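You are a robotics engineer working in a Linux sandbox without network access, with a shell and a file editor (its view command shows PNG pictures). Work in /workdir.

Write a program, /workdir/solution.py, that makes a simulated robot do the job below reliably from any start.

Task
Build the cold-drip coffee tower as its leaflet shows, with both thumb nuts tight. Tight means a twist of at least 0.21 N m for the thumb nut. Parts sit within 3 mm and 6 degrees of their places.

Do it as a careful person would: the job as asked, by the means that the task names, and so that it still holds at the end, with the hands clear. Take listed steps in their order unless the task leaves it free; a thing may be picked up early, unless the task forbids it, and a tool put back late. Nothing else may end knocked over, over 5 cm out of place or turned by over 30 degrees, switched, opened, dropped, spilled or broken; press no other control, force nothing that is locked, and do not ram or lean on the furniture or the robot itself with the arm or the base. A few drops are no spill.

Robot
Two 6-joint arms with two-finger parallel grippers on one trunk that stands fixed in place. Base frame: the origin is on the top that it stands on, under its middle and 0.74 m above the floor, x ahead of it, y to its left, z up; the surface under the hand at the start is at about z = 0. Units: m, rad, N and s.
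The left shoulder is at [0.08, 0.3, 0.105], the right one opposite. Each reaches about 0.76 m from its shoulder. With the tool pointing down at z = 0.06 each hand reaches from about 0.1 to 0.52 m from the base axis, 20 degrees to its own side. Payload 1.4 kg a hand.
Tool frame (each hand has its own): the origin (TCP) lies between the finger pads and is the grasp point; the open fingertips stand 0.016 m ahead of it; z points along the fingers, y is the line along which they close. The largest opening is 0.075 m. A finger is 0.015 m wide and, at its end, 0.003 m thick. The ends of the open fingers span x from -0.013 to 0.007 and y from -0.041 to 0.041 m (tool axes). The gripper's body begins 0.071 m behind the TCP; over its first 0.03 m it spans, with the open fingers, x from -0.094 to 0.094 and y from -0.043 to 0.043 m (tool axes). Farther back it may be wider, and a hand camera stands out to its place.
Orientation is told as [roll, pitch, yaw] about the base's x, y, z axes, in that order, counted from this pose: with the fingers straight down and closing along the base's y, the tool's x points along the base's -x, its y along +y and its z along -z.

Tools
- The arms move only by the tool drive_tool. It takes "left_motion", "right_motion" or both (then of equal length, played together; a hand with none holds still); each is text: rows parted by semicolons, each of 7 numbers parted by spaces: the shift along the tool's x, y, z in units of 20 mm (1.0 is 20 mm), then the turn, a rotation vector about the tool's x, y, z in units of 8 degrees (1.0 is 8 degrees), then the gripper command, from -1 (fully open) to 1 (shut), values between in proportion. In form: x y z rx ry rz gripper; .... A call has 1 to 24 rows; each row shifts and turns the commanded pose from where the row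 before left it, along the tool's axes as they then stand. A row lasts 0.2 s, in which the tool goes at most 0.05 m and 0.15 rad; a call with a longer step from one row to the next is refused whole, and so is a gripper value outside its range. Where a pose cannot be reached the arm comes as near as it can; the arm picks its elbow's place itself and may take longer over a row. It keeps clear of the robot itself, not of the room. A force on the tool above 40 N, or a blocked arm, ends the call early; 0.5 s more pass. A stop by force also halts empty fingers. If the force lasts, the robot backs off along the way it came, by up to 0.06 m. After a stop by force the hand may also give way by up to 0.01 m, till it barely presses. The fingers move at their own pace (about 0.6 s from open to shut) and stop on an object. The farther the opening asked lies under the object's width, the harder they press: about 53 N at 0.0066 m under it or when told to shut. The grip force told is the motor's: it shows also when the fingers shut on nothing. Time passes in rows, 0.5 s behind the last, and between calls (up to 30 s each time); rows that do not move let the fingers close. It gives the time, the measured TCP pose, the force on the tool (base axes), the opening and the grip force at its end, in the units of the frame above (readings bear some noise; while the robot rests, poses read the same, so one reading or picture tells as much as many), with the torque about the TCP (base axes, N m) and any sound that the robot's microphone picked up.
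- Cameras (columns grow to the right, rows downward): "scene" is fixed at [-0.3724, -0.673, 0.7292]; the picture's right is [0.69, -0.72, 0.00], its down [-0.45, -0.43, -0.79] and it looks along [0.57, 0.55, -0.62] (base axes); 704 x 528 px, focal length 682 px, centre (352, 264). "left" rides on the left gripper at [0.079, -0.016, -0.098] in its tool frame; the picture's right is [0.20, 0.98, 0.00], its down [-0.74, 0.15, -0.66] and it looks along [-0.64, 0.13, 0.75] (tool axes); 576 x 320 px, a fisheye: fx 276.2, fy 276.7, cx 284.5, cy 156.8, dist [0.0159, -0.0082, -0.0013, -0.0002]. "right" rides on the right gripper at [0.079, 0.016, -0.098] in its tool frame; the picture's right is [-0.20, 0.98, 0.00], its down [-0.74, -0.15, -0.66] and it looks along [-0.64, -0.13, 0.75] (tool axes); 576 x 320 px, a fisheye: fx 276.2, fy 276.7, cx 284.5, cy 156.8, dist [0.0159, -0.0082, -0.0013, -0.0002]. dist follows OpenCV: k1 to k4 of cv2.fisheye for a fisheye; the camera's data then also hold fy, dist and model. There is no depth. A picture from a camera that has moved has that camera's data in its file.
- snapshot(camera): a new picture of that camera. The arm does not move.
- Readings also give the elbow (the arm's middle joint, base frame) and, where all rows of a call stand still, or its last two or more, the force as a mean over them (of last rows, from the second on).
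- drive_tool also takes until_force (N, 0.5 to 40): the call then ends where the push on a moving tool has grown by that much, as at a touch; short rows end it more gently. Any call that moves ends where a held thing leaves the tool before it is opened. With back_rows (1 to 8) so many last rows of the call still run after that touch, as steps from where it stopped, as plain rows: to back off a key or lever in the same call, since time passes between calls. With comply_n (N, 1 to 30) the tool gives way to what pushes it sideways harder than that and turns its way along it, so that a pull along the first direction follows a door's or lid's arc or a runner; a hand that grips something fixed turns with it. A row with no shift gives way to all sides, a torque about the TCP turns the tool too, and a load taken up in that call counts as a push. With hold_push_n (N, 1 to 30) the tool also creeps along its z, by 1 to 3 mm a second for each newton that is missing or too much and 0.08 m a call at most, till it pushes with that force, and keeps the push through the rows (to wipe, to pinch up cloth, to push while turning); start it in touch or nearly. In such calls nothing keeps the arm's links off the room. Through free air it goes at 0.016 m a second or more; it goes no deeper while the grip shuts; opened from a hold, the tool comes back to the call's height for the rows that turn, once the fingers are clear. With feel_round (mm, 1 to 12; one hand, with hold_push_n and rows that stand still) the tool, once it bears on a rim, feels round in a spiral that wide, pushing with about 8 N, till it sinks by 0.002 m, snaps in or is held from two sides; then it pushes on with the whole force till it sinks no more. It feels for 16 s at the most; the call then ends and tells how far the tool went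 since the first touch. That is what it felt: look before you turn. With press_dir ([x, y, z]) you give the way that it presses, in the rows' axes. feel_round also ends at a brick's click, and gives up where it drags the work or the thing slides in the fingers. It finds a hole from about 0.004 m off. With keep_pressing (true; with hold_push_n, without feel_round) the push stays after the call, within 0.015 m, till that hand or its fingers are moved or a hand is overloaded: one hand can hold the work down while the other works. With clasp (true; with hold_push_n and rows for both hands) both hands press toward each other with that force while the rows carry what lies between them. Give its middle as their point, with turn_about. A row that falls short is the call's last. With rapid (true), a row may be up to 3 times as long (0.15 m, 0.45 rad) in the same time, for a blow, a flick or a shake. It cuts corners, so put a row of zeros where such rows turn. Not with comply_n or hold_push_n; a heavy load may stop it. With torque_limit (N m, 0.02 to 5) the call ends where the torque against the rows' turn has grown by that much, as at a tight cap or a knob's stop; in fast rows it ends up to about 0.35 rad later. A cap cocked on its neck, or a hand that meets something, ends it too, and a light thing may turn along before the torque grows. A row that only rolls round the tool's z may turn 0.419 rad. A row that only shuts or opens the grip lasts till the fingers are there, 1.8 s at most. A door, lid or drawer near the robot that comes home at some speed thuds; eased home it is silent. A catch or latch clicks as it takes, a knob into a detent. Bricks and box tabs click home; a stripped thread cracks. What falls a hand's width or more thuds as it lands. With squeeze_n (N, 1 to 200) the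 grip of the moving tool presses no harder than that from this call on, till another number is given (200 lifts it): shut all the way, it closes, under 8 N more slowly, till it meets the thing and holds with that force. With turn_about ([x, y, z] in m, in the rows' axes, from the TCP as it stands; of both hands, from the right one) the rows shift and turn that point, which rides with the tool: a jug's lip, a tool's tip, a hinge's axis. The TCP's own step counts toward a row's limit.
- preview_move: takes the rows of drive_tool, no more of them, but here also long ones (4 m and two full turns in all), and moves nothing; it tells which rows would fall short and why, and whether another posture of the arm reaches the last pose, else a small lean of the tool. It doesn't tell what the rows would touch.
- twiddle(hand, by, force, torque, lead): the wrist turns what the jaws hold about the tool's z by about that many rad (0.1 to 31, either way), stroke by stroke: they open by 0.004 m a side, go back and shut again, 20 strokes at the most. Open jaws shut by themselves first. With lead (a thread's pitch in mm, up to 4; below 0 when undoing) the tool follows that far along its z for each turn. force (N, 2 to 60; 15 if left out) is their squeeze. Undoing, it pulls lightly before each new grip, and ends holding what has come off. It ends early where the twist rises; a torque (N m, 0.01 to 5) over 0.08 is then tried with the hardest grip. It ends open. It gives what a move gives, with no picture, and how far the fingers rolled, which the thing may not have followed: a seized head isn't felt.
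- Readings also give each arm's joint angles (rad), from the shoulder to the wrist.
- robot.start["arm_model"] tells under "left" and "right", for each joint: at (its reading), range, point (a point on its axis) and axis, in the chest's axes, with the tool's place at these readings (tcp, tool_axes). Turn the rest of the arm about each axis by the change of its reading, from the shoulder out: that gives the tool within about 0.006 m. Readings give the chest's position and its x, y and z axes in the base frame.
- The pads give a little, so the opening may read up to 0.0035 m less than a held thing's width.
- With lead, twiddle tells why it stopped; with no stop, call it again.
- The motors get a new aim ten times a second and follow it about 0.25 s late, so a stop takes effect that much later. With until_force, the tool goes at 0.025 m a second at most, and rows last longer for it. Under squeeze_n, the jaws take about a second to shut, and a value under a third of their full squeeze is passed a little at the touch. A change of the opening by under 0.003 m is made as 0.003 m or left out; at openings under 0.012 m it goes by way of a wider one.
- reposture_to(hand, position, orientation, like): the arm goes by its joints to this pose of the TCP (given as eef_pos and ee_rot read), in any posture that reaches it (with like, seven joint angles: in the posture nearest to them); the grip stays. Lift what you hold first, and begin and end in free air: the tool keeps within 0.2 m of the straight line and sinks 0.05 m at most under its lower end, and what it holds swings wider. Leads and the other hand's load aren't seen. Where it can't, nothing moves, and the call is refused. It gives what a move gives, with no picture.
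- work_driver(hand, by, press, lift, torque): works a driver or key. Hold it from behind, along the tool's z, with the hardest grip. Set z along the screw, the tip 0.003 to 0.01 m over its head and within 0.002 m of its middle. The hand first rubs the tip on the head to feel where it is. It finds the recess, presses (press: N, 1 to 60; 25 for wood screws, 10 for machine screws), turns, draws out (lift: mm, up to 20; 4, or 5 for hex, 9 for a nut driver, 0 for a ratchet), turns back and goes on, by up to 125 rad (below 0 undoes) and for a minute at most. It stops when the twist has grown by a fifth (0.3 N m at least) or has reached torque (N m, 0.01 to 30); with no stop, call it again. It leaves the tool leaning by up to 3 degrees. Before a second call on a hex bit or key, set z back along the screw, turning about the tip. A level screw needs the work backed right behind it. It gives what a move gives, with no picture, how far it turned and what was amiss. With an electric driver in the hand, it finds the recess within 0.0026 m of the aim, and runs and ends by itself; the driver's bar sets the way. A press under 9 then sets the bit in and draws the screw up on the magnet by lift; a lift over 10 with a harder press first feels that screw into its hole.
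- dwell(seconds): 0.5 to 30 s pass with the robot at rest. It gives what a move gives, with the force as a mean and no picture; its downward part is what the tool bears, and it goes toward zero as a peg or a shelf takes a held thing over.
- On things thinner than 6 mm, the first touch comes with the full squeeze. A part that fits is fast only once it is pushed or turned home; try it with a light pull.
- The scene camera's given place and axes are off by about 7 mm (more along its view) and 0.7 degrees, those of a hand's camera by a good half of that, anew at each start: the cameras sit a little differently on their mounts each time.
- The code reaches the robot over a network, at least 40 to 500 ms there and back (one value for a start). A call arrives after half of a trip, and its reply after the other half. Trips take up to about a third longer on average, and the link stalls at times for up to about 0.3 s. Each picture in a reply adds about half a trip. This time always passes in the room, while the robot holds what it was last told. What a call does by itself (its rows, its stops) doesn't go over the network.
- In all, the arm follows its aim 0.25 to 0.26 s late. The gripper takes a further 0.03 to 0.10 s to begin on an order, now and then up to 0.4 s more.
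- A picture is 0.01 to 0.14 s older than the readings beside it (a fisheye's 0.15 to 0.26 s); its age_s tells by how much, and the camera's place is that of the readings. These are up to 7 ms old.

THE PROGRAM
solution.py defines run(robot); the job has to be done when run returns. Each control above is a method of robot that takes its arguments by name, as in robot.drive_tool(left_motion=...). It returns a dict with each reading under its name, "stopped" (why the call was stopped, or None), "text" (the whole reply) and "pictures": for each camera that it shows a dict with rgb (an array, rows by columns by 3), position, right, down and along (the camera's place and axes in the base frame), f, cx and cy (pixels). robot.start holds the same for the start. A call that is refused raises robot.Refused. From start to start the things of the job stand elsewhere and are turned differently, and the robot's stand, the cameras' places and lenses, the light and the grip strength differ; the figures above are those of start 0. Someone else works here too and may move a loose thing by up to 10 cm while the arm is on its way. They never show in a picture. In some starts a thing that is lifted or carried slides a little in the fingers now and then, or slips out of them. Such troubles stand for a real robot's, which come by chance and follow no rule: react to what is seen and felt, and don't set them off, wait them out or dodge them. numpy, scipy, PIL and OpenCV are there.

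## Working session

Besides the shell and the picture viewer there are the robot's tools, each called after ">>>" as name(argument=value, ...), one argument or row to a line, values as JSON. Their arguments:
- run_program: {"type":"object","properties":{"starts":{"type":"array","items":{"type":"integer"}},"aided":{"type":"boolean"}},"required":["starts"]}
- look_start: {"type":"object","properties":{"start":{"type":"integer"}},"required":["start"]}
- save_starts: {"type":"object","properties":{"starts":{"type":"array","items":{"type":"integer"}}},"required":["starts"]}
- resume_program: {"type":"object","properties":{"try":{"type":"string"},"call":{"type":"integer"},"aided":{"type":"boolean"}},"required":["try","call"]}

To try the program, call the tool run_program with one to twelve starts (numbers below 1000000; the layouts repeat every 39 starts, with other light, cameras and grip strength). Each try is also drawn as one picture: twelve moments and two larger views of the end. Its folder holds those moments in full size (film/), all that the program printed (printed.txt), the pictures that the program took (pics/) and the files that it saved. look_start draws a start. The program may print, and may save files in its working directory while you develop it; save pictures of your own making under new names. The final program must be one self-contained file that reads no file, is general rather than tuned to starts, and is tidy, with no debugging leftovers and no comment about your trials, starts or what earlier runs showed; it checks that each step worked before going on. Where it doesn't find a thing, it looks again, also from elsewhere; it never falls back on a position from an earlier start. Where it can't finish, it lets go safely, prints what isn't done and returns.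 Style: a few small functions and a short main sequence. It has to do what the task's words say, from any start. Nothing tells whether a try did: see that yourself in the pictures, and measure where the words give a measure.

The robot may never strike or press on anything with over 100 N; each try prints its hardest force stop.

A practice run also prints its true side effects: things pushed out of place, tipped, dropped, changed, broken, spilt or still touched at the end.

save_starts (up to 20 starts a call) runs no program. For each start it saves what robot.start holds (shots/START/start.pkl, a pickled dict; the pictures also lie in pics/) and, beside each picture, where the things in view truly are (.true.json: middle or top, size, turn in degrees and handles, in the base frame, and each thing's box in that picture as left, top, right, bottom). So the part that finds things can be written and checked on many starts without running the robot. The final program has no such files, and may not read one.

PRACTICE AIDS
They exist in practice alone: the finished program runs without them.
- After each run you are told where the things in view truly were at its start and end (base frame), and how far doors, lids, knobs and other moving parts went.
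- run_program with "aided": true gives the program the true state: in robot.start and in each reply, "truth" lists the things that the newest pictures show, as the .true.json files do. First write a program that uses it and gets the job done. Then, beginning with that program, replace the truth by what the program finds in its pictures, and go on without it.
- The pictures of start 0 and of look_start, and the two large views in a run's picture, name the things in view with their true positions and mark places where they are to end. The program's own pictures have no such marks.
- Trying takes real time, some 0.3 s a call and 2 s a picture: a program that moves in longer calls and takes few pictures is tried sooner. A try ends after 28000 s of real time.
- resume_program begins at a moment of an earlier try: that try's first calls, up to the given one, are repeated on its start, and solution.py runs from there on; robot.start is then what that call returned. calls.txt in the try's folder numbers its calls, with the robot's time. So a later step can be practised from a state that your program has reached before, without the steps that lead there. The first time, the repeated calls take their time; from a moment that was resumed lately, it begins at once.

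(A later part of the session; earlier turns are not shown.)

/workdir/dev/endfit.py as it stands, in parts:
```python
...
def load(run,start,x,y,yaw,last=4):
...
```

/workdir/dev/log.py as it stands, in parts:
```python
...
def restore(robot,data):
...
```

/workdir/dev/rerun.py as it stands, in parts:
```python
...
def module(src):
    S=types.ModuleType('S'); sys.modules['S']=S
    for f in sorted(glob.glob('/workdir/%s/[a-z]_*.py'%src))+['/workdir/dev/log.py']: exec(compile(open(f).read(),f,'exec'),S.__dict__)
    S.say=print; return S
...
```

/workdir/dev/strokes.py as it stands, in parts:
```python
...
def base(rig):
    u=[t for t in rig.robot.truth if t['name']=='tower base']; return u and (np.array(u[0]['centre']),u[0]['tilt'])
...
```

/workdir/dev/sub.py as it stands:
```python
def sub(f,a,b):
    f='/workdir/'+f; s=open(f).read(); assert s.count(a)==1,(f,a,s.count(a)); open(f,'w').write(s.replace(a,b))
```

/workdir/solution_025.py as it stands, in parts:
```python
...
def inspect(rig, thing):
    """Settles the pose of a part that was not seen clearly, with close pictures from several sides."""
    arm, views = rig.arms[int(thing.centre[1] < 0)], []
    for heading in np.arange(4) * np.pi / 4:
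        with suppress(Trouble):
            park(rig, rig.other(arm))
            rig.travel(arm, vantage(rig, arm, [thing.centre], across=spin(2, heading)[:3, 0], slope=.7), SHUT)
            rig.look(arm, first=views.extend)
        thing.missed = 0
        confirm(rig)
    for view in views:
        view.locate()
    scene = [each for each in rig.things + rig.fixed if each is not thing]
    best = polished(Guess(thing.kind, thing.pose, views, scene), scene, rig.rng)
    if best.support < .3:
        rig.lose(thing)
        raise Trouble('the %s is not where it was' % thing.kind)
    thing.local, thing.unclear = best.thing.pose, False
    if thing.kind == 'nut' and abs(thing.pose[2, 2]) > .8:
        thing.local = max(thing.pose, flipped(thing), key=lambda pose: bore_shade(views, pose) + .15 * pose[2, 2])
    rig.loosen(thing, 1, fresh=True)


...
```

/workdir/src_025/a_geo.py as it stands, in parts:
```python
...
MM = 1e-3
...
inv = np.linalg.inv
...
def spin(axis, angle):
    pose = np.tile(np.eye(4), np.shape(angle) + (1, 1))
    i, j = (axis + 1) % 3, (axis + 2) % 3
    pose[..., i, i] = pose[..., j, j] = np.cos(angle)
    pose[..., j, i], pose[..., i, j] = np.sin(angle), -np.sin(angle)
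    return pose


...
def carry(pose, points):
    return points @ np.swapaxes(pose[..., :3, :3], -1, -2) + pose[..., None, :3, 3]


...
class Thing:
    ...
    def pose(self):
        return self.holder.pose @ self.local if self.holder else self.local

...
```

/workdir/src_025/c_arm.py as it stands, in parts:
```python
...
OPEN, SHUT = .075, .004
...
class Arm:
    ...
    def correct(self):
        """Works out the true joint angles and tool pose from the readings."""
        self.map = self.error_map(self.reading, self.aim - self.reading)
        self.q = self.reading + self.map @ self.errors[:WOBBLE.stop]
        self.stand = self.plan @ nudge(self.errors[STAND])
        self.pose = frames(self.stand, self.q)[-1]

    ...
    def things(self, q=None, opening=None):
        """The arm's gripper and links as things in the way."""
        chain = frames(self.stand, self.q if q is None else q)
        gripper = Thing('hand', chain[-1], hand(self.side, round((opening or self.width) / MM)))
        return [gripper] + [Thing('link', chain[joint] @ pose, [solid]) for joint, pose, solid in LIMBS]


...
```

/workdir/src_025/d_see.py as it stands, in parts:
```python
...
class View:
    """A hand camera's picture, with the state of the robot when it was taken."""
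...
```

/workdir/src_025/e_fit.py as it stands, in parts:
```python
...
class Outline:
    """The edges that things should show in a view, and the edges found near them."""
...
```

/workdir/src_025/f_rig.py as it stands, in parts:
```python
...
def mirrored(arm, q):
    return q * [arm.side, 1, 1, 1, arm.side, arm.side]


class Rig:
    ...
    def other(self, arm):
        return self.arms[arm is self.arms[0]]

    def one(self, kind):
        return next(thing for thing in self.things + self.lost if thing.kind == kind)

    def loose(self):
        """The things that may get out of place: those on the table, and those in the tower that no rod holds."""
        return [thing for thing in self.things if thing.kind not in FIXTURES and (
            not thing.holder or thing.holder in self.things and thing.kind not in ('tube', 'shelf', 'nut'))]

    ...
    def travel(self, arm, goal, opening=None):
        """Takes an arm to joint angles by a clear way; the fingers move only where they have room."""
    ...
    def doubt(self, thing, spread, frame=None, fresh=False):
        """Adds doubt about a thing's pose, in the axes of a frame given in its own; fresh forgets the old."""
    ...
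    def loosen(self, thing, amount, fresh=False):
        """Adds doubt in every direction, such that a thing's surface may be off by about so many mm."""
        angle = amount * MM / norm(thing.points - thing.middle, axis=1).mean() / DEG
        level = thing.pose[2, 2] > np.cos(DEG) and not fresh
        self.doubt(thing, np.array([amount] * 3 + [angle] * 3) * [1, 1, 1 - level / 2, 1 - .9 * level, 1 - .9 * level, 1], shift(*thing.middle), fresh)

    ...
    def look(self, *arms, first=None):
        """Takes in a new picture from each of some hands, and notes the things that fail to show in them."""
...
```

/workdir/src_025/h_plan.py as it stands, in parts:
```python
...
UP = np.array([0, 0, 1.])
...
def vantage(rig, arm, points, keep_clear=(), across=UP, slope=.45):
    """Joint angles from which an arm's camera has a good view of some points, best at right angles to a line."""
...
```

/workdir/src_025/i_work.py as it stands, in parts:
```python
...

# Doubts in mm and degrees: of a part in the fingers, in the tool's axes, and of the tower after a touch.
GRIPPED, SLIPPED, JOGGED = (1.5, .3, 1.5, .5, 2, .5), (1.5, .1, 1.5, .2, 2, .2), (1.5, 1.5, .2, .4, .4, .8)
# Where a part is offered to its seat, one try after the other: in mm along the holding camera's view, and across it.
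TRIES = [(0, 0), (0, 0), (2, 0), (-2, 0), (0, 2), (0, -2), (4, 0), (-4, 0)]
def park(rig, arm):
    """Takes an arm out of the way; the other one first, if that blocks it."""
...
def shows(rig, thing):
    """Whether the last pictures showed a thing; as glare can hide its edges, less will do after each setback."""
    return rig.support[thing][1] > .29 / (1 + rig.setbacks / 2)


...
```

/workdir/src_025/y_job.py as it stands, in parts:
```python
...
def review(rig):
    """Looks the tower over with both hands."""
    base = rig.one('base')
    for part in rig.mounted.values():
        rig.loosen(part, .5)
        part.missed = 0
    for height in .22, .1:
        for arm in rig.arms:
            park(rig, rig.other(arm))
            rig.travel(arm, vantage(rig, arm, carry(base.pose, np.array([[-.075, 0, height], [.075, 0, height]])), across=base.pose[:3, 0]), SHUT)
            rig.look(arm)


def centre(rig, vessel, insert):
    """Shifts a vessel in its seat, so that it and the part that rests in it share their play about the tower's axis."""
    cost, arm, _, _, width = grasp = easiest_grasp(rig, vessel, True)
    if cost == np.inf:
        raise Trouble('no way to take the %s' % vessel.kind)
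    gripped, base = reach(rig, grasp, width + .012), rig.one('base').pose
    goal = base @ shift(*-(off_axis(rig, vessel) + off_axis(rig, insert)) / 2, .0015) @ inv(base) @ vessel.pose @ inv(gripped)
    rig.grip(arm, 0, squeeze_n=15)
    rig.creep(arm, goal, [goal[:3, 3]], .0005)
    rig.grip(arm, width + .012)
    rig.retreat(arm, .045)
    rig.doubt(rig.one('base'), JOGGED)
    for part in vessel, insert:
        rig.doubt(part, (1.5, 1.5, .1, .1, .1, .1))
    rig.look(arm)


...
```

View /tmp/m.png

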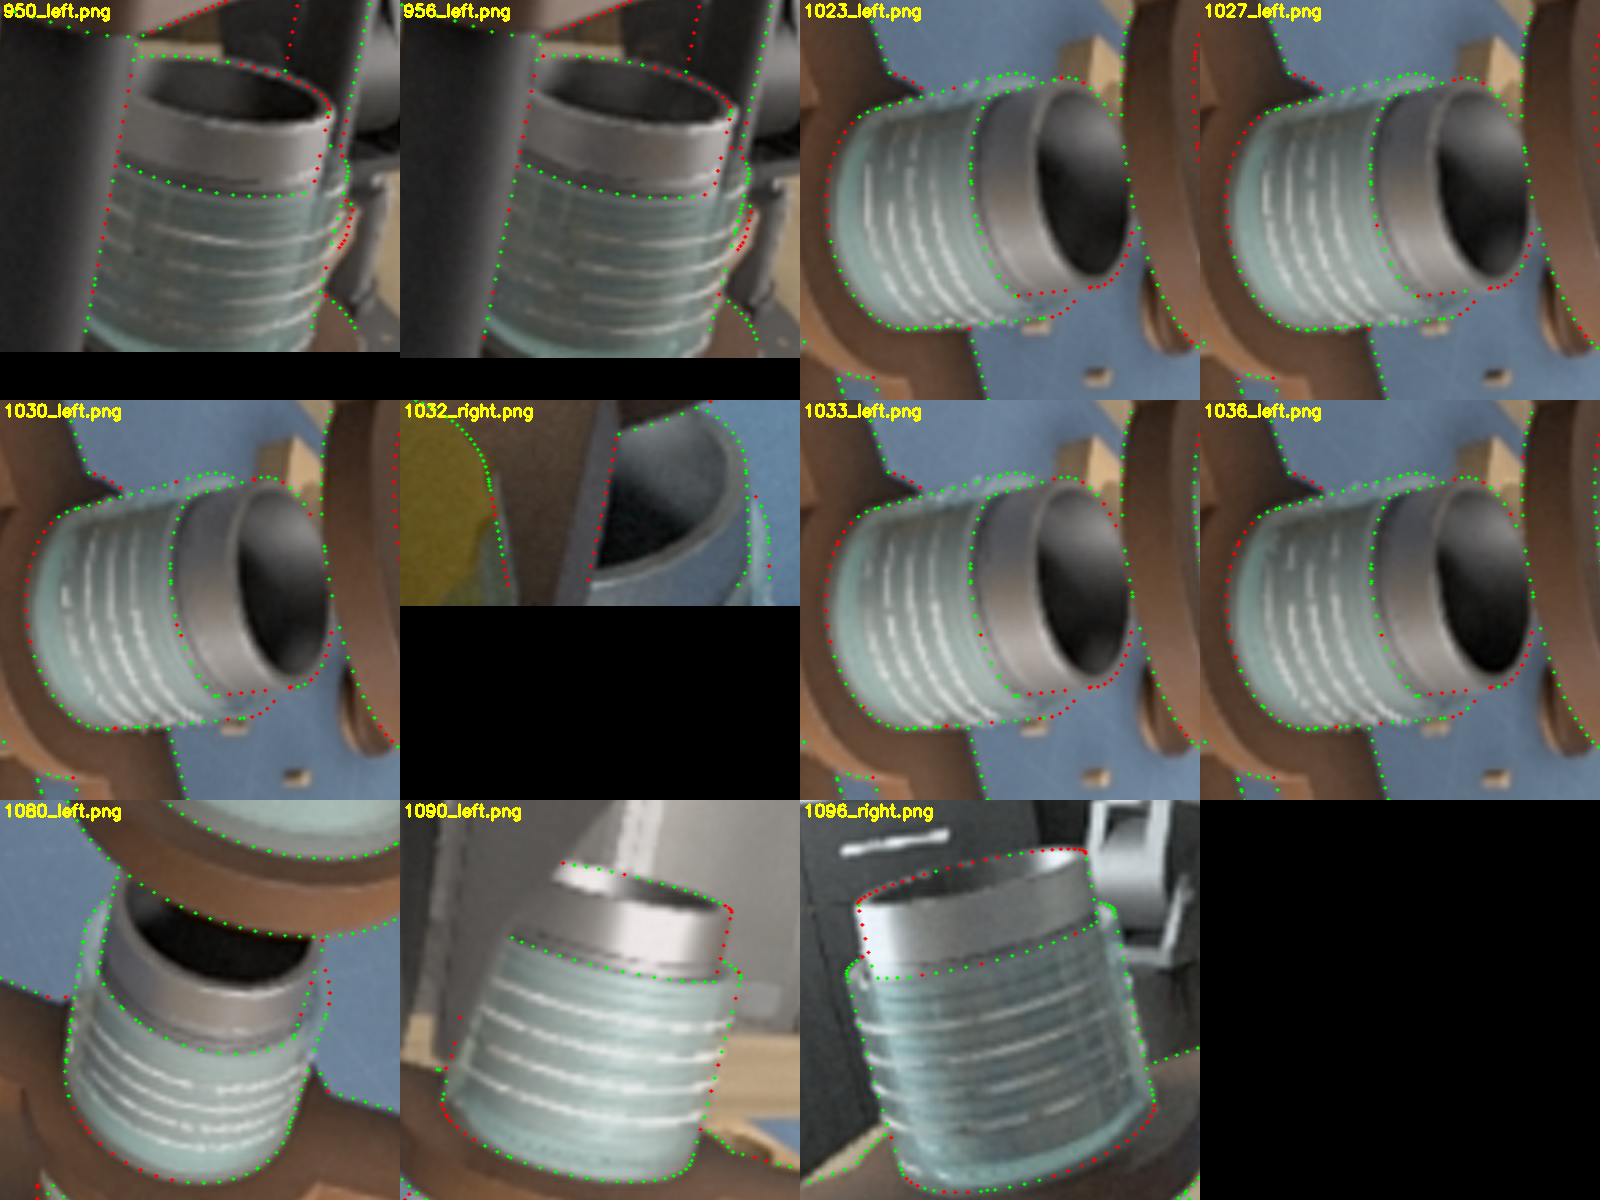

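```bash
cd /workdir && export OMP_NUM_THREADS=1 OPENBLAS_NUM_THREADS=1 && cat > dev/revplan.py <<'E'
# which review views can be had, and how well they fix the strainer and the lid
import sys,glob,pickle,numpy as np
sys.path.insert(0,'/workdir/dev')
from rerun import module
S=module('src'); MM=S.MM
pic=dict(rgb=None,f=276.2,fy=276.7,cx=284.5,cy=156.8,dist=[0.0159,-0.0082,-0.0013,-0.0002])
def put(arm,q):
    arm.reading=arm.reading+q-arm.q; arm.correct()
def rods(h): return np.array([[-.075,0,h],[.075,0,h]])
def axis(*h): return np.outer(h,[0,0,1.])
PLANS={'old':[(rods(.22),0,.45),(rods(.1),0,.45)],
 'A':[(axis(.16,.27),.85,.45),(axis(.16,.27),-.85,.45),(axis(.06,.16),0,.45)],
 'B':[(rods(.22),0,.45),(axis(.1,.165),.9,.45),(axis(.1,.165),-.9,.45)],
 'C':[(axis(.165,.27),.9,.3),(axis(.165,.27),-.9,.3),(axis(.06,.165),1.2,.45),(axis(.06,.165),-.3,.45)]}
for d in sorted(glob.glob('runs/02[23]_start*/ck_15.pkl'))[int(sys.argv[1])::2]:
    rig,parts=S.restore(None,pickle.load(open(d,'rb'))); base=rig.one('base'); out=d[14:17]
    for name,plan in PLANS.items():
        info={k:np.eye(2)/9 for k in('strainer','lid')}; az=[]
        for a in rig.arms: put(a,S.mirrored(a,S.PARK)); a.width=.004; a.opening=S.SHUT
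        for arm in rig.arms:
            for pts,h,sl in plan:
                put(arm,S.vantage(rig,arm,S.carry(base.pose,pts),across=(base.pose@S.spin(2,h))[:3,0],slope=sl))
                v=S.View(arm,pic,rig.arms); o=S.Outline(v,rig.things,rig.things+rig.fixed)
                e=(S.inv(base.pose)@v.pose)[:3,3]; az.append('%d'%(np.degrees(np.arctan2(e[1],e[0]))%180))
                for k in info:
                    if rig.one(k) in rig.things:
                        s=o.slope[o.owner==rig.things.index(rig.one(k))][:,:2]*MM; info[k]+=.4*s.T@s/4
            put(arm,S.mirrored(arm,S.PARK))
        out+=' | %s %s'%(name,' '.join('%.2f'%np.linalg.eigvalsh(i)[0]**-.5 for i in info.values()))+(' '+','.join(az) if name=='A' else '')
    print(out,flush=True)
E
(timeout 500 python3 dev/revplan.py 0 > /tmp/r0.txt 2>&1 &) ; timeout 500 python3 dev/revplan.py 1 > /tmp/r1.txt 2>&1; sleep 5; cat /tmp/r0.txt /tmp/r1.txt
```

```text
200 | old 1.13 0.36 | A 0.54 0.28 142,49,98,130,58,89 | B 0.25 0.52 | C 0.27 0.41
204 | old 1.13 0.67 | A 0.52 0.31 143,60,94,135,35,117 | B 0.33 0.55 | C 0.30 0.35
211 | old 1.26 0.91 | A 0.36 0.31 141,31,84,148,32,71 | B 0.23 0.81 | C 0.20 0.36
217 | old 1.13 0.28 | A 0.36 0.29 154,39,91,151,36,68 | B 0.39 0.21 | C 0.25 0.30
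227 | old 1.70 0.80 | A 0.57 0.32 117,42,87,102,34,91 | B 0.31 0.59 | C 0.33 0.36
236 | old 1.17 0.57 | A 0.48 0.34 120,53,78,145,50,102 | B 0.26 0.35 | C 0.23 0.36
245 | old 0.97 1.04 | A 0.47 0.39 154,43,82,144,39,106 | B 0.22 0.58 | C 0.26 0.32
248 | old 1.68 0.82 | A 0.49 0.27 139,28,89,120,40,90 | B 0.25 1.50 | C 0.26 0.31
257 | old 1.60 0.66 | A 0.50 0.36 136,34,82,118,62,96 | B 0.30 0.72 | C 0.33 0.39
268 | old 1.42 1.50 | A 0.43 0.30 130,32,85,129,44,97 | B 0.30 0.81 | C 0.25 0.38
202 | old 1.22 0.59 | A 0.43 0.30 142,32,81,134,65,89 | B 0.32 0.66 | C 0.32 0.40
207 | old 1.30 0.50 | A 0.34 0.33 121,33,80,144,37,105 | B 0.33 0.31 | C 0.24 0.41
212 | old 1.56 0.76 | A 0.60 0.47 119,59,84,116,57,80 | B 0.27 0.69 | C 0.30 0.33
219 | old 1.15 0.81 | A 0.48 0.28 137,106,95,147,44,68 | B 0.28 0.95 | C 0.29 0.35
228 | old 1.22 0.91 | A 0.33 0.33 130,27,105,146,38,72 | B 0.32 0.40 | C 0.27 0.33
238 | old 1.45 0.55 | A 0.46 0.33 147,32,116,148,32,83 | B 0.30 0.66 | C 0.34 0.33
247 | old 1.42 1.10 | A 0.44 0.28 136,40,76,119,33,72 | B 0.31 0.56 | C 0.32 0.37
254 | old 1.05 0.70 | A 0.53 0.35 145,65,87,140,96,79 | B 0.21 0.84 | C 0.31 0.44
265 | old 1.33 0.66 | A 0.45 0.30 132,22,81,135,28,82 | B 0.27 0.83 | C 0.24 0.25
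270 | old 0.88 1.44 | A 0.50 0.30 119,46,76,142,33,76 | B 0.36 0.55 | C 0.34 0.31
```

```bash
cd /workdir && export OMP_NUM_THREADS=1 OPENBLAS_NUM_THREADS=1 && python3 - <<'E'
import sys; sys.path.insert(0,'dev')
from sub import sub
sub('src/y_job.py','''    """Looks the tower over with both hands."""
    base = rig.one('base')
    for part in rig.mounted.values():
        rig.loosen(part, .5)
        part.missed = 0
    for height in .22, .1:
        for arm in rig.arms:
            park(rig, rig.other(arm))
            rig.travel(arm, vantage(rig, arm, carry(base.pose, np.array([[-.075, 0, height], [.075, 0, height]])), across=base.pose[:3, 0]), SHUT)
            rig.look(arm)
''','''    """Looks the tower over with each hand from two sides, as a shift along the line of sight hardly shows."""
    base = rig.one('base')
    for part in rig.mounted.values():
        rig.loosen(part, .5)
        part.missed = 0
    for arm in rig.arms:
        park(rig, rig.other(arm))
        for part in rig.loose():
            if part.holder:
                rig.doubt(part, CREPT)
        for heading, height in (.8, .06), (.8, .27), (-.8, .27), (-.8, .06):
            points, across = carry(base.pose, np.outer([.165, height], UP)), (base.pose @ spin(2, heading))[:3, 0]
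            with suppress(Cramped):
                rig.travel(arm, vantage(rig, arm, points, across=across, slope=.35), SHUT)
                rig.look(arm)
''')
sub('src/y_job.py','''        rig.doubt(part, (1.5, 1.5, .1, .1, .1, .1))
''','''        rig.doubt(part, CREPT)
''')
sub('src/i_work.py','''# Doubts in mm and degrees: of a part in the fingers, in the tool's axes, and of the tower after a touch.
GRIPPED, SLIPPED, JOGGED = (1.5, .3, 1.5, .5, 2, .5), (1.5, .1, 1.5, .2, 2, .2), (1.5, 1.5, .2, .4, .4, .8)
''','''# Doubts in mm and degrees: of a part in the fingers, in the tool's axes; of the tower after a touch, and of a loose part in it.
GRIPPED, SLIPPED = (1.5, .3, 1.5, .5, 2, .5), (1.5, .1, 1.5, .2, 2, .2)
JOGGED, CREPT = (1.5, 1.5, .2, .4, .4, .8), (1.5, 1.5, .1, .1, .1, .1)
''')
E
grep -n "raise" src/c_arm.py src/h_plan.py; grep -n "def route" -A40 src/c_arm.py; grep -n "class Space" -A45 src/c_arm.py; ./mk.sh full && (timeout 300 python3 dev/fake.py 33 x19 2>&1 | tail -5)
```

```text
src/c_arm.py:230:        raise Trouble('no clear way for the %s arm' % space.arm.name)
src/h_plan.py:31:        """The shift that raises a pose square off the holder."""
src/h_plan.py:186:    raise Cramped('no way to take the %s' % seat.kind)
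196:def route(space, start, goal, rng):
197-    """Corners of a clear joint path, by growing a tree from either end.
198-
199-    The room has to widen with the distance from the ends, but ever more slowly while no path is found.
200-    Being too near one thing at an end gives no leave to touch another.
201-    """
202-    ends, widening = np.array([start, goal]), .05
203-    rooms = space.rooms(ends)
204-    rooms = np.minimum(rooms, np.clip(rooms.min(1, keepdims=True), 0, .003)) - .001
205-
206-    def clear(a, b):
207-        path = between(a, b, .025)
208-        need = np.minimum((rooms + widening * abs(path[:, None] - ends).max(-1, keepdims=True)).min(1), .012)
209-        return all((space.rooms(path[i::4]) >= need[i::4]).all() for i in range(min(4, len(path))))
210-
211-    def branch(tree, q):
212-        node = min(tree, key=lambda node: norm(node[-1] - q))
213-        return node + [q] if clear(node[-1], q) else None
214-
215-    trees = [[[start]], [[goal]]]
216-    path = [start, goal] if clear(start, goal) else None
217-    for attempt in range(1500):
218-        if path:
219-            break
220-        grown, other, widening = trees[attempt % 2], trees[1 - attempt % 2], .05 / (1 + (attempt / 500) ** 3)
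221-        node = grown[rng.integers(len(grown))][-1]
222-        lifted = solve(space.arm.stand, shift(*rng.normal([0, 0, .07], .04)) @ frames(space.arm.stand, node)[-1])
223-        q = lifted if attempt % 3 == 0 else node + rng.normal([0, -.2, -.2, 0, 0, 0], .3) * rng.uniform(.1, 1.5)
224-        limb = space(q) > .1 * widening and branch(grown, q)
225-        if limb:
226-            grown.append(limb)
227-            rest = branch(other, q)
228-            path = rest and (limb + rest[-2::-1])[::1 - 2 * (attempt % 2)]
229-    if not path:
230-        raise Trouble('no clear way for the %s arm' % space.arm.name)
231-    corners = [0]
232-    while corners[-1] < len(path) - 1:
233-        corners.append(next(j for j in range(len(path) - 1, 0, -1) if j == corners[-1] + 1 or clear(path[corners[-1]], path[j])))
234-    return [path[i] for i in corners]
143:class Space:
144-    """Tells how much room an arm has to spare, with its fingers at any of some openings and with a load.
145-
146-    The margins that it keeps shrink with the caution, from 1 down to 0.
147-    """
148-    FAR, BERTH = .025, .055
149-
150-    def __init__(self, arm, things, openings, load=(), caution=1.):
151-        self.arm, self.solids, self.floor, self.caution = arm, [], min(.01, arm.slack(arm.q) - .02), caution
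152-        self.count = 1 + len(things)
153-        for number, thing in enumerate(things, 1):
154-            berth = self.BERTH * (thing.kind in ('hand', 'link'))
155-            for solid in thing.solids:
156-                points = carry(thing.pose, solid.points)
157-                self.solids.append((number, solid, inv(thing.pose), berth, points.min(0) - self.FAR - berth, points.max(0) + self.FAR + berth))
158-        points = np.vstack([solid.points for opening in openings for solid in hand(arm.side, round(opening / MM))] + list(load))
159-        margins = np.minimum(.001 + .06 * np.hypot(points[:, 0], points[:, 2] - .012), .007)
160-        cells = np.where(margins < .003, .002, np.where(margins < .006, .007, .011))[:, None]
161-        chosen = np.unique(np.c_[(points / cells).round(), cells], axis=0, return_index=True)[1]
162-        self.points, self.margins = points[chosen], margins[chosen] * (.3 + .7 * caution)
163-        self.balls = [(joint, carry(pose, np.linspace([0, 0, 0], [0, 0, solid.high + solid.low], 2 + int(solid.high / .035))),
164-                       solid.radius + .005 * caution) for joint, pose, solid in LIMBS]
165-
166-    def gaps(self, points, margins):
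167-        """The least distance of each set of points from the table and from each thing, less the points' margins."""
168-        flat, size, reach = points.reshape(-1, 3), points.shape[1], margins.max()
169-        columns, least = flat.T.copy(), np.full((self.count, len(points)), self.FAR)
170-        lowest, highest = columns.min(1) - reach, columns.max(1) + reach
171-        least[0] = np.minimum(least[0], (points[..., 2] - margins).min(1))
172-        for number, solid, into, berth, low, high in self.solids:
173-            if (lowest < high).all() and (highest > low).all():
174-                near = np.flatnonzero(((columns > low[:, None] - reach) & (columns < high[:, None] + reach)).all(0))
175-                np.minimum.at(least[number], near // size, solid.distance(carry(into, flat[near])) - berth - margins[near % size])
176-        return least
177-
178-    def rooms(self, q):
179-        """For each posture: the room from the table, from each thing, from the upper arm and from the arm's foot."""
180-        out = np.full((len(q), self.count + 2), -1.)
181-        able = np.flatnonzero(self.arm.slack(q) > self.floor)
182-        for part in (able[i:i + 40] for i in range(0, len(able), 40)):
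183-            chain = frames(self.arm.stand, q[part])
184-            points = carry(chain[-1], self.points)
185-            links = [self.gaps(carry(chain[joint], centres), np.full(len(centres), radius)) for joint, centres, radius in self.balls]
186-            x, y, z = np.moveaxis(carry(inv(chain[1]), points[:, ::5]), -1, 0)
187-            own = np.sqrt(x ** 2 + y ** 2 + (z - np.clip(z, -.02, .27)) ** 2).min(1) - .062 - .006 * self.caution
188-            foot = norm(points[:, ::5] - [.06, .3 * self.arm.side, .04], axis=-1).min(1) - .105 - .01 * self.caution
The tower is built.
1149.5999999999979 51.924152135849 702
```

```bash
cd /workdir && python3 - <<'E'
import sys; sys.path.insert(0,'dev')
from sub import sub
sub('src/y_job.py','with suppress(Cramped):','with suppress(Trouble):')
E
./mk.sh full && rm -rf src_026 && cp -r src src_026 && python3 -c "import solution"
```

```text
(no output)
```

>>> run_program(
  starts=[302,314,317,323,329,334,336,337,344,348],
  aided=false,
)

```text
start 302: the program ran to its end; ended at 1689 s after 1062 calls; force stops 0; side effects: none; picture: runs/026_start302/film.png
truly, at the start (base frame, m): tower base middle [0.242, 0.143, 0.12], turned 89.0 degrees; coffee carafe middle [0.326, 0.601, 0.043], turned 157.0 degrees; spacer tube middle [0.235, 0.02, 0.05], turned -90.0 degrees; spacer tube middle [0.3, 0.02, 0.05], turned -90.0 degrees; spacer tube middle [0.235, -0.04, 0.05], turned -90.0 degrees; spacer tube middle [0.3, -0.04, 0.05], turned -90.0 degrees; tower shelf middle [0.171, 0.447, 0.015], turned -127.0 degrees; tower shelf middle [0.32, 0.45, 0.015], turned -90.0 degrees; grounds cylinder middle [0.43, 0.431, 0.037], turned 12.0 degrees; coffee strainer middle [0.404, 0.277, 0.033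], turned 14.0 degrees; water flask middle [0.489, 0.054, 0.05], turned 57.0 degrees; flask lid middle [0.171, -0.02, 0.025], turned -43.0 degrees; thumb nut middle [0.393, 0.149, 0.017], turned -3.0 degrees; thumb nut middle [0.366, -0.195, 0.017], turned -145.0 degrees; blue work board middle [0.335, 0.19, 0.016], turned -90.0 degrees; coffee tower leaflet middle [0.603, 0.47, 0.133], turned -90.0 degrees
truly, at the end (base frame, m): tower base middle [0.239, 0.146, 0.12], turned 87.0 degrees; coffee carafe middle [0.238, 0.147, 0.069], turned -2.0 degrees; spacer tube middle [0.244, 0.22, 0.166], turned -136.0 degrees; spacer tube middle [0.236, 0.071, 0.166], turned -82.0 degrees; spacer tube middle [0.235, 0.071, 0.076], turned -76.0 degrees; spacer tube middle [0.243, 0.221, 0.076], turned -129.0 degrees; tower shelf middle [0.24, 0.146, 0.211], turned 87.0 degrees; tower shelf middle [0.239, 0.147, 0.121], turned -93.0 degrees; grounds cylinder middle [0.239, 0.146, 0.137], turned -3.0 degrees; coffee strainer middle [0.239, 0.145, 0.153], turned -4.0 degrees; water flask middle [0.239, 0.145, 0.234], turned 71.0 degrees; flask lid middle [0.239, 0.146, 0.281], turned 2.0 degrees; thumb nut middle [0.243, 0.221, 0.223], turned -102.0 degrees; thumb nut middle [0.236, 0.071, 0.223], turned -104.0 degrees
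Setback at the nut: no clear way for the left arm.
The tower is built.

start 314: the program ran to its end; ended at 2236 s after 1199 calls; force stops 0; side effects: none; picture: runs/026_start314/film.png
truly, at the start (base frame, m): tower base middle [0.258, -0.079, 0.12], turned 57.0 degrees; coffee carafe middle [0.454, -0.044, 0.043], turned -154.0 degrees; spacer tube middle [0.235, -0.28, 0.05], turned -90.0 degrees; spacer tube middle [0.3, -0.28, 0.05], turned -90.0 degrees; spacer tube middle [0.235, -0.34, 0.05], turned -90.0 degrees; spacer tube middle [0.3, -0.34, 0.05], turned -90.0 degrees; tower shelf middle [0.175, 0.185, 0.015], turned 96.0 degrees; tower shelf middle [0.32, 0.15, 0.015], turned -90.0 degrees; grounds cylinder middle [0.437, 0.091, 0.037], turned -176.0 degrees; coffee strainer middle [0.41, 0.308, 0.033], turned 46.0 degrees; water flask middle [0.307, -0.227, 0.039], turned -112.0 degrees; flask lid middle [0.248, -0.479, 0.025], turned 84.0 degrees; thumb nut middle [0.437, -0.13, 0.017], turned 27.0 degrees; thumb nut middle [0.426, -0.487, 0.017], turned 6.0 degrees; blue work board middle [0.335, -0.11, 0.016], turned -90.0 degrees; coffee tower leaflet middle [0.603, 0.17, 0.133], turned -90.0 degrees
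truly, at the end (base frame, m): tower base middle [0.258, -0.078, 0.12], turned 56.0 degrees; coffee carafe middle [0.257, -0.078, 0.069], turned -164.0 degrees; spacer tube middle [0.216, -0.141, 0.076], turned -124.0 degrees; spacer tube middle [0.3, -0.017, 0.076], turned -66.0 degrees; spacer tube middle [0.3, -0.017, 0.166], turned 14.0 degrees; spacer tube middle [0.216, -0.14, 0.166], turned -109.0 degrees; tower shelf middle [0.258, -0.078, 0.121], turned 56.0 degrees; tower shelf middle [0.258, -0.078, 0.211], turned -124.0 degrees; grounds cylinder middle [0.258, -0.079, 0.137], turned 114.0 degrees; coffee strainer middle [0.26, -0.079, 0.153], turned 98.0 degrees; water flask middle [0.257, -0.078, 0.234], turned 17.0 degrees; flask lid middle [0.257, -0.079, 0.281], turned 106.0 degrees; thumb nut middle [0.3, -0.016, 0.223], turned 58.0 degrees; thumb nut middle [0.216, -0.141, 0.223], turned 145.0 degrees
Setback at the nut: stopped in row 6 (left hand): the held thing left the tool; the commanded pose is now the measured one.
Setback at the flask: the flask is not where it was.
The tower is built.

start 317: the program ran to its end; ended at 2306 s after 1225 calls; force stops 0; side effects: none; picture: runs/026_start317/film.png
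truly, at the start (base frame, m): tower base middle [0.25, -0.06, 0.12], turned -90.0 degrees; coffee carafe middle [0.375, 0.021, 0.043], turned 41.0 degrees; spacer tube middle [0.185, -0.23, 0.05], turned -90.0 degrees; spacer tube middle [0.25, -0.23, 0.05], turned -90.0 degrees; spacer tube middle [0.185, -0.29, 0.05], turned -90.0 degrees; spacer tube middle [0.25, -0.29, 0.05], turned -90.0 degrees; tower shelf middle [0.116, -0.012, 0.014], turned 100.0 degrees; tower shelf middle [0.27, 0.2, 0.015], turned -90.0 degrees; grounds cylinder middle [0.37, 0.21, 0.037], turned -90.0 degrees; coffee strainer middle [0.125, 0.159, 0.033], turned 176.0 degrees; water flask middle [0.459, -0.335, 0.04], turned -98.0 degrees; flask lid middle [0.355, -0.405, 0.025], turned 82.0 degrees; thumb nut middle [0.289, -0.216, 0.017], turned -174.0 degrees; thumb nut middle [0.197, -0.413, 0.017], turned 35.0 degrees; coffee tower leaflet middle [0.553, 0.22, 0.133], turned -90.0 degrees; blue work board middle [0.285, -0.06, 0.016], turned -90.0 degrees
truly, at the end (base frame, m): tower base middle [0.25, -0.06, 0.12], turned -90.0 degrees; coffee carafe middle [0.251, -0.061, 0.069], turned 146.0 degrees; spacer tube middle [0.25, 0.014, 0.076], turned -126.0 degrees; spacer tube middle [0.249, -0.135, 0.076], turned -114.0 degrees; spacer tube middle [0.249, -0.135, 0.166], turned -38.0 degrees; spacer tube middle [0.25, 0.015, 0.166], turned 23.0 degrees; tower shelf middle [0.249, -0.06, 0.211], turned 89.0 degrees; tower shelf middle [0.25, -0.06, 0.121], turned -90.0 degrees; grounds cylinder middle [0.249, -0.061, 0.137], turned -72.0 degrees; coffee strainer middle [0.25, -0.06, 0.153], turned 143.0 degrees; water flask middle [0.249, -0.06, 0.234], turned 29.0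 degrees; flask lid middle [0.249, -0.06, 0.281], turned 169.0 degrees; thumb nut middle [0.249, -0.135, 0.223], turned 152.0 degrees; thumb nut middle [0.25, 0.015, 0.223], turned 63.0 degrees
Setback at the tube: the tube does not sit right.
The tower is built.

start 323: the program ran to its end; ended at 1988 s after 1229 calls; force stops 0; side effects: none; picture: runs/026_start323/film.png
truly, at the start (base frame, m): tower base middle [0.228, 0.108, 0.12], turned -82.0 degrees; coffee carafe middle [0.494, 0.066, 0.04], turned -134.0 degrees; spacer tube middle [0.213, -0.068, 0.05], turned -91.0 degrees; spacer tube middle [0.278, -0.069, 0.05], turned -91.0 degrees; spacer tube middle [0.212, -0.128, 0.05], turned -91.0 degrees; spacer tube middle [0.277, -0.129, 0.05], turned -91.0 degrees; tower shelf middle [0.174, 0.433, 0.015], turned -102.0 degrees; tower shelf middle [0.314, 0.395, 0.015], turned 85.0 degrees; grounds cylinder middle [0.448, 0.284, 0.037], turned -5.0 degrees; coffee strainer middle [0.339, 0.202, 0.033], turned 11.0 degrees; water flask middle [0.393, -0.09, 0.051], turned -91.0 degrees; flask lid middle [0.445, -0.184, 0.025], turned 161.0 degrees; thumb nut middle [0.164, -0.076, 0.017], turned -80.0 degrees; thumb nut middle [0.335, -0.068, 0.017], turned -13.0 degrees; coffee tower leaflet middle [0.603, 0.37, 0.133], turned -90.0 degrees; blue work board middle [0.316, 0.101, 0.016], turned -91.0 degrees
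truly, at the end (base frame, m): tower base middle [0.226, 0.109, 0.12], turned -84.0 degrees; coffee carafe middle [0.225, 0.109, 0.069], turned -128.0 degrees; spacer tube middle [0.218, 0.183, 0.166], turned -118.0 degrees; spacer tube middle [0.233, 0.035, 0.166], turned -129.0 degrees; spacer tube middle [0.233, 0.034, 0.076], turned -101.0 degrees; spacer tube middle [0.217, 0.183, 0.076], turned -122.0 degrees; tower shelf middle [0.225, 0.109, 0.121], turned 96.0 degrees; tower shelf middle [0.225, 0.109, 0.211], turned -84.0 degrees; grounds cylinder middle [0.225, 0.109, 0.137], turned -63.0 degrees; coffee strainer middle [0.225, 0.108, 0.153], turned 34.0 degrees; water flask middle [0.226, 0.11, 0.234], turned -76.0 degrees; flask lid middle [0.226, 0.109, 0.281], turned 173.0 degrees; thumb nut middle [0.233, 0.034, 0.223], turned -124.0 degrees; thumb nut middle [0.218, 0.184, 0.223], turned -78.0 degrees
Setback at the shelf: the shelf did not go in.
The tower is built.

start 329: the program ran to its end; ended at 2566 s after 1205 calls; force stops 0; side effects: none; picture: runs/026_start329/film.png
truly, at the start (base frame, m): tower base middle [0.207, -0.05, 0.12], turned 35.0 degrees; coffee carafe middle [0.418, 0.176, 0.043], turned -173.0 degrees; spacer tube middle [0.235, -0.18, 0.05], turned -90.0 degrees; spacer tube middle [0.3, -0.18, 0.05], turned -90.0 degrees; spacer tube middle [0.235, -0.24, 0.05], turned -90.0 degrees; spacer tube middle [0.3, -0.24, 0.05], turned -90.0 degrees; tower shelf middle [0.28, 0.395, 0.015], turned 1.0 degrees; tower shelf middle [0.276, 0.196, 0.015], turned -83.0 degrees; grounds cylinder middle [0.113, 0.105, 0.025], turned -91.0 degrees; coffee strainer middle [0.402, 0.291, 0.033],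 turned 26.0 degrees; water flask middle [0.441, -0.036, 0.05], turned 156.0 degrees; flask lid middle [0.491, -0.146, 0.025], turned -17.0 degrees; thumb nut middle [0.184, -0.221, 0.017], turned 2.0 degrees; thumb nut middle [0.446, -0.323, 0.017], turned 9.0 degrees; coffee tower leaflet middle [0.603, 0.27, 0.133], turned -90.0 degrees; blue work board middle [0.335, -0.01, 0.016], turned -90.0 degrees
truly, at the end (base frame, m): tower base middle [0.193, -0.045, 0.118], turned 27.0 degrees; coffee carafe middle [0.195, -0.044, 0.067], turned 141.0 degrees; spacer tube middle [0.125, -0.079, 0.161], turned -96.0 degrees; spacer tube middle [0.128, -0.079, 0.071], turned -74.0 degrees; spacer tube middle [0.258, -0.011, 0.167], turned -78.0 degrees; spacer tube middle [0.262, -0.011, 0.077], turned -108.0 degrees; tower shelf middle [0.193, -0.045, 0.119], turned -153.0 degrees; tower shelf middle [0.189, -0.045, 0.209], turned -153.0 degrees; grounds cylinder middle [0.194, -0.045, 0.135], turned 74.0 degrees; coffee strainer middle [0.193, -0.044, 0.151], turned -38.0 degrees; water flask middle [0.19, -0.045, 0.232], turned 166.0 degrees; flask lid middle [0.187, -0.044, 0.279], turned -61.0 degrees; thumb nut middle [0.122, -0.079, 0.218], turned -15.0 degrees; thumb nut middle [0.256, -0.011, 0.224], turned 109.0 degrees
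Setback at the nut: the nut is not where it was.
Setback at the nut: the nut is not between the fingers.
Setback at the nut: the nut is not between the fingers.
Setback at the nut: the nut is not between the fingers.
Setback at the nut: the nut is not between the fingers.
The tower is built.

start 334: the program ran to its end; ended at 2903 s after 1495 calls; force stops 0; side effects: none; picture: runs/026_start334/film.png
truly, at the start (base frame, m): tower base middle [0.153, 0.072, 0.116], turned 76.0 degrees; coffee carafe middle [0.38, 0.534, 0.04], turned 104.0 degrees; spacer tube middle [0.235, -0.08, 0.05], turned -90.0 degrees; spacer tube middle [0.3, -0.08, 0.05], turned -90.0 degrees; spacer tube middle [0.235, -0.14, 0.05], turned -90.0 degrees; spacer tube middle [0.3, -0.14, 0.05], turned -90.0 degrees; tower shelf middle [0.162, 0.431, 0.014], turned 154.0 degrees; tower shelf middle [0.32, 0.35, 0.015], turned -90.0 degrees; grounds cylinder middle [0.336, 0.189, 0.037], turned -22.0 degrees; coffee strainer middle [0.442, 0.184, 0.033], turned -119.0 degrees; water flask middle [0.488, 0.09, 0.05], turned 164.0 degrees; flask lid middle [0.407, -0.177, 0.025], turned 11.0 degrees; thumb nut middle [0.417, -0.255, 0.017], turned 172.0 degrees; thumb nut middle [0.249, -0.208, 0.017], turned -5.0 degrees; coffee tower leaflet middle [0.603, 0.37, 0.133], turned -90.0 degrees; blue work board middle [0.335, 0.09, 0.016], turned -90.0 degrees
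truly, at the end (base frame, m): tower base middle [0.15, 0.073, 0.116], turned 77.0 degrees; coffee carafe middle [0.155, 0.072, 0.066], turned -12.0 degrees; spacer tube middle [0.161, 0.146, 0.163], turned -117.0 degrees; spacer tube middle [0.137, 0.0, 0.072], turned -134.0 degrees; spacer tube middle [0.126, 0.001, 0.161], turned -120.0 degrees; spacer tube middle [0.172, 0.146, 0.074], turned -71.0 degrees; tower shelf middle [0.137, 0.075, 0.207], turned 76.0 degrees; tower shelf middle [0.149, 0.073, 0.117], turned -103.0 degrees; grounds cylinder middle [0.148, 0.074, 0.133], turned -74.0 degrees; coffee strainer middle [0.144, 0.074, 0.149], turned -161.0 degrees; water flask middle [0.135, 0.076, 0.23], turned -169.0 degrees; flask lid middle [0.128, 0.077, 0.276], turned 48.0 degrees; thumb nut middle [0.154, 0.147, 0.22], turned -104.0 degrees; thumb nut middle [0.119, 0.001, 0.217], turned -44.0 degrees
Setback at the nut: the nut did not go in.
The tower is built.

start 336: the program ran to its end; ended at 1875 s after 1111 calls; force stops 0; side effects: none; picture: runs/026_start336/film.png
truly, at the start (base frame, m): tower base middle [0.457, -0.159, 0.118], turned -11.0 degrees; coffee carafe middle [0.258, 0.008, 0.043], turned 91.0 degrees; spacer tube middle [0.235, -0.28, 0.05], turned -90.0 degrees; spacer tube middle [0.3, -0.28, 0.05], turned -90.0 degrees; spacer tube middle [0.235, -0.34, 0.05], turned -90.0 degrees; spacer tube middle [0.3, -0.34, 0.05], turned -90.0 degrees; tower shelf middle [0.195, 0.193, 0.015], turned -60.0 degrees; tower shelf middle [0.32, 0.15, 0.015], turned -90.0 degrees; grounds cylinder middle [0.444, -0.013, 0.037], turned -103.0 degrees; coffee strainer middle [0.18, 0.016, 0.033], turned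 30.0 degrees; water flask middle [0.101, -0.456, 0.029], turned 97.0 degrees; flask lid middle [0.38, -0.449, 0.025], turned 34.0 degrees; thumb nut middle [0.487, -0.401, 0.017], turned 114.0 degrees; thumb nut middle [0.34, -0.261, 0.017], turned 177.0 degrees; blue work board middle [0.335, -0.11, 0.016], turned -90.0 degrees; coffee tower leaflet middle [0.603, 0.17, 0.133], turned -90.0 degrees
truly, at the end (base frame, m): tower base middle [0.454, -0.162, 0.118], turned -14.0 degrees; coffee carafe middle [0.454, -0.162, 0.067], turned 180.0 degrees; spacer tube middle [0.528, -0.18, 0.162], turned -38.0 degrees; spacer tube middle [0.38, -0.144, 0.076], turned -74.0 degrees; spacer tube middle [0.383, -0.144, 0.166], turned -2.0 degrees; spacer tube middle [0.526, -0.18, 0.072], turned -8.0 degrees; tower shelf middle [0.457, -0.162, 0.209], turned 166.0 degrees; tower shelf middle [0.454, -0.162, 0.119], turned 166.0 degrees; grounds cylinder middle [0.453, -0.164, 0.135], turned -146.0 degrees; coffee strainer middle [0.455, -0.163, 0.151], turned -29.0 degrees; water flask middle [0.457, -0.162, 0.233], turned -97.0 degrees; flask lid middle [0.458, -0.162, 0.279], turned 106.0 degrees; thumb nut middle [0.529, -0.18, 0.219], turned -168.0 degrees; thumb nut middle [0.384, -0.144, 0.223], turned 135.0 degrees
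The tower is built.

start 337: the program ran to its end; ended at 2155 s after 1080 calls; force stops 0; side effects: none; picture: runs/026_start337/film.png
truly, at the start (base frame, m): tower base middle [0.219, -0.067, 0.12], turned 49.0 degrees; coffee carafe middle [0.434, 0.087, 0.043], turned -169.0 degrees; spacer tube middle [0.235, -0.28, 0.05], turned -90.0 degrees; spacer tube middle [0.3, -0.28, 0.05], turned -90.0 degrees; spacer tube middle [0.235, -0.34, 0.05], turned -90.0 degrees; spacer tube middle [0.3, -0.34, 0.05], turned -90.0 degrees; tower shelf middle [0.172, 0.17, 0.015], turned 101.0 degrees; tower shelf middle [0.332, 0.222, 0.015], turned 81.0 degrees; grounds cylinder middle [0.404, -0.103, 0.037], turned 167.0 degrees; coffee strainer middle [0.446, 0.319, 0.033], turned 129.0 degrees; water flask middle [0.473, -0.366, 0.05], turned 0.0 degrees; flask lid middle [0.367, -0.399, 0.025], turned 158.0 degrees; thumb nut middle [0.194, -0.438, 0.017], turned -114.0 degrees; thumb nut middle [0.305, -0.478, 0.017], turned -111.0 degrees; blue work board middle [0.335, -0.11, 0.016], turned -90.0 degrees; coffee tower leaflet middle [0.603, 0.17, 0.133], turned -90.0 degrees
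truly, at the end (base frame, m): tower base middle [0.219, -0.066, 0.12], turned 48.0 degrees; coffee carafe middle [0.219, -0.065, 0.069], turned 156.0 degrees; spacer tube middle [0.168, -0.122, 0.076], turned -49.0 degrees; spacer tube middle [0.269, -0.011, 0.166], turned -109.0 degrees; spacer tube middle [0.27, -0.011, 0.076], turned -73.0 degrees; spacer tube middle [0.168, -0.122, 0.166], turned 31.0 degrees; tower shelf middle [0.219, -0.066, 0.121], turned 48.0 degrees; tower shelf middle [0.219, -0.066, 0.211], turned 48.0 degrees; grounds cylinder middle [0.218, -0.065, 0.137], turned -179.0 degrees; coffee strainer middle [0.219, -0.066, 0.153], turned 123.0 degrees; water flask middle [0.219, -0.066, 0.234], turned 128.0 degrees; flask lid middle [0.219, -0.066, 0.281], turned -115.0 degrees; thumb nut middle [0.168, -0.122, 0.223], turned -113.0 degrees; thumb nut middle [0.269, -0.011, 0.223], turned -114.0 degrees
The tower is built.

start 344: the program ran to its end; ended at 1697 s after 1073 calls; force stops 0; side effects: none; picture: runs/026_start344/film.png
truly, at the start (base frame, m): tower base middle [0.17, -0.066, 0.118], turned 23.0 degrees; coffee carafe middle [0.279, 0.084, 0.043], turned 65.0 degrees; spacer tube middle [0.209, -0.246, 0.05], turned -90.0 degrees; spacer tube middle [0.274, -0.246, 0.05], turned -90.0 degrees; spacer tube middle [0.209, -0.306, 0.05], turned -90.0 degrees; spacer tube middle [0.274, -0.306, 0.05], turned -90.0 degrees; tower shelf middle [0.324, 0.357, 0.015], turned 179.0 degrees; tower shelf middle [0.222, 0.228, 0.015], turned 27.0 degrees; grounds cylinder middle [0.414, -0.072, 0.037], turned 120.0 degrees; coffee strainer middle [0.16, 0.061, 0.033], turned -6.0 degrees; water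 flask middle [0.414, -0.441, 0.05], turned 8.0 degrees; flask lid middle [0.471, -0.161, 0.025], turned -74.0 degrees; thumb nut middle [0.229, -0.205, 0.017], turned 74.0 degrees; thumb nut middle [0.264, -0.434, 0.017], turned 106.0 degrees; coffee tower leaflet middle [0.603, 0.27, 0.133], turned -90.0 degrees; blue work board middle [0.308, -0.076, 0.016], turned -90.0 degrees
truly, at the end (base frame, m): tower base middle [0.169, -0.065, 0.118], turned 22.0 degrees; coffee carafe middle [0.17, -0.065, 0.067], turned -135.0 degrees; spacer tube middle [0.097, -0.094, 0.161], turned -82.0 degrees; spacer tube middle [0.101, -0.093, 0.071], turned -62.0 degrees; spacer tube middle [0.236, -0.037, 0.166], turned 14.0 degrees; spacer tube middle [0.24, -0.038, 0.077], turned -43.0 degrees; tower shelf middle [0.169, -0.065, 0.119], turned 22.0 degrees; tower shelf middle [0.165, -0.066, 0.209], turned 22.0 degrees; grounds cylinder middle [0.167, -0.065, 0.135], turned 112.0 degrees; coffee strainer middle [0.166, -0.064, 0.151], turned 83.0 degrees; water flask middle [0.163, -0.066, 0.232], turned 22.0 degrees; flask lid middle [0.161, -0.065, 0.279], turned -84.0 degrees; thumb nut middle [0.096, -0.094, 0.218], turned 115.0 degrees; thumb nut middle [0.234, -0.037, 0.223], turned 132.0 degrees
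The tower is built.

start 348: the program ran to its end; ended at 2265 s after 1165 calls; force stops 0; side effects: none; picture: runs/026_start348/film.png
truly, at the start (base frame, m): tower base middle [0.224, 0.194, 0.12], turned 0.0 degrees; coffee carafe middle [0.342, 0.558, 0.043], turned 3.0 degrees; spacer tube middle [0.195, -0.028, 0.05], turned -92.0 degrees; spacer tube middle [0.26, -0.03, 0.05], turned -92.0 degrees; spacer tube middle [0.193, -0.088, 0.05], turned -92.0 degrees; spacer tube middle [0.258, -0.09, 0.05], turned -92.0 degrees; tower shelf middle [0.162, 0.481, 0.015], turned 112.0 degrees; tower shelf middle [0.409, 0.121, 0.015], turned -86.0 degrees; grounds cylinder middle [0.34, 0.299, 0.037], turned -23.0 degrees; coffee strainer middle [0.215, 0.307, 0.033], turned 120.0 degrees; water flask middle [0.487, -0.076, 0.035], turned -117.0 degrees; flask lid middle [0.3, -0.172, 0.025], turned -72.0 degrees; thumb nut middle [0.443, -0.148, 0.017], turned -138.0 degrees; thumb nut middle [0.43, -0.205, 0.017], turned -163.0 degrees; blue work board middle [0.301, 0.139, 0.016], turned -92.0 degrees; coffee tower leaflet middle [0.597, 0.465, 0.133], turned -91.0 degrees
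truly, at the end (base frame, m): tower base middle [0.223, 0.195, 0.12], turned 0.0 degrees; coffee carafe middle [0.222, 0.194, 0.069], turned -58.0 degrees; spacer tube middle [0.148, 0.195, 0.166], turned -99.0 degrees; spacer tube middle [0.298, 0.195, 0.076], turned 48.0 degrees; spacer tube middle [0.298, 0.195, 0.166], turned -59.0 degrees; spacer tube middle [0.148, 0.195, 0.076], turned -167.0 degrees; tower shelf middle [0.224, 0.195, 0.211], turned 0.0 degrees; tower shelf middle [0.223, 0.195, 0.121], turned 0.0 degrees; grounds cylinder middle [0.223, 0.195, 0.137], turned -4.0 degrees; coffee strainer middle [0.223, 0.195, 0.153], turned 123.0 degrees; water flask middle [0.223, 0.196, 0.234], turned -10.0 degrees; flask lid middle [0.222, 0.196, 0.281], turned -80.0 degrees; thumb nut middle [0.148, 0.195, 0.223], turned -127.0 degrees; thumb nut middle [0.298, 0.195, 0.223], turned -147.0 degrees
Setback at the tube: the tube did not go in.
Setback at the nut: the nut did not go in.
Setback at the lid: the lid did not go in.
The tower is built.
```

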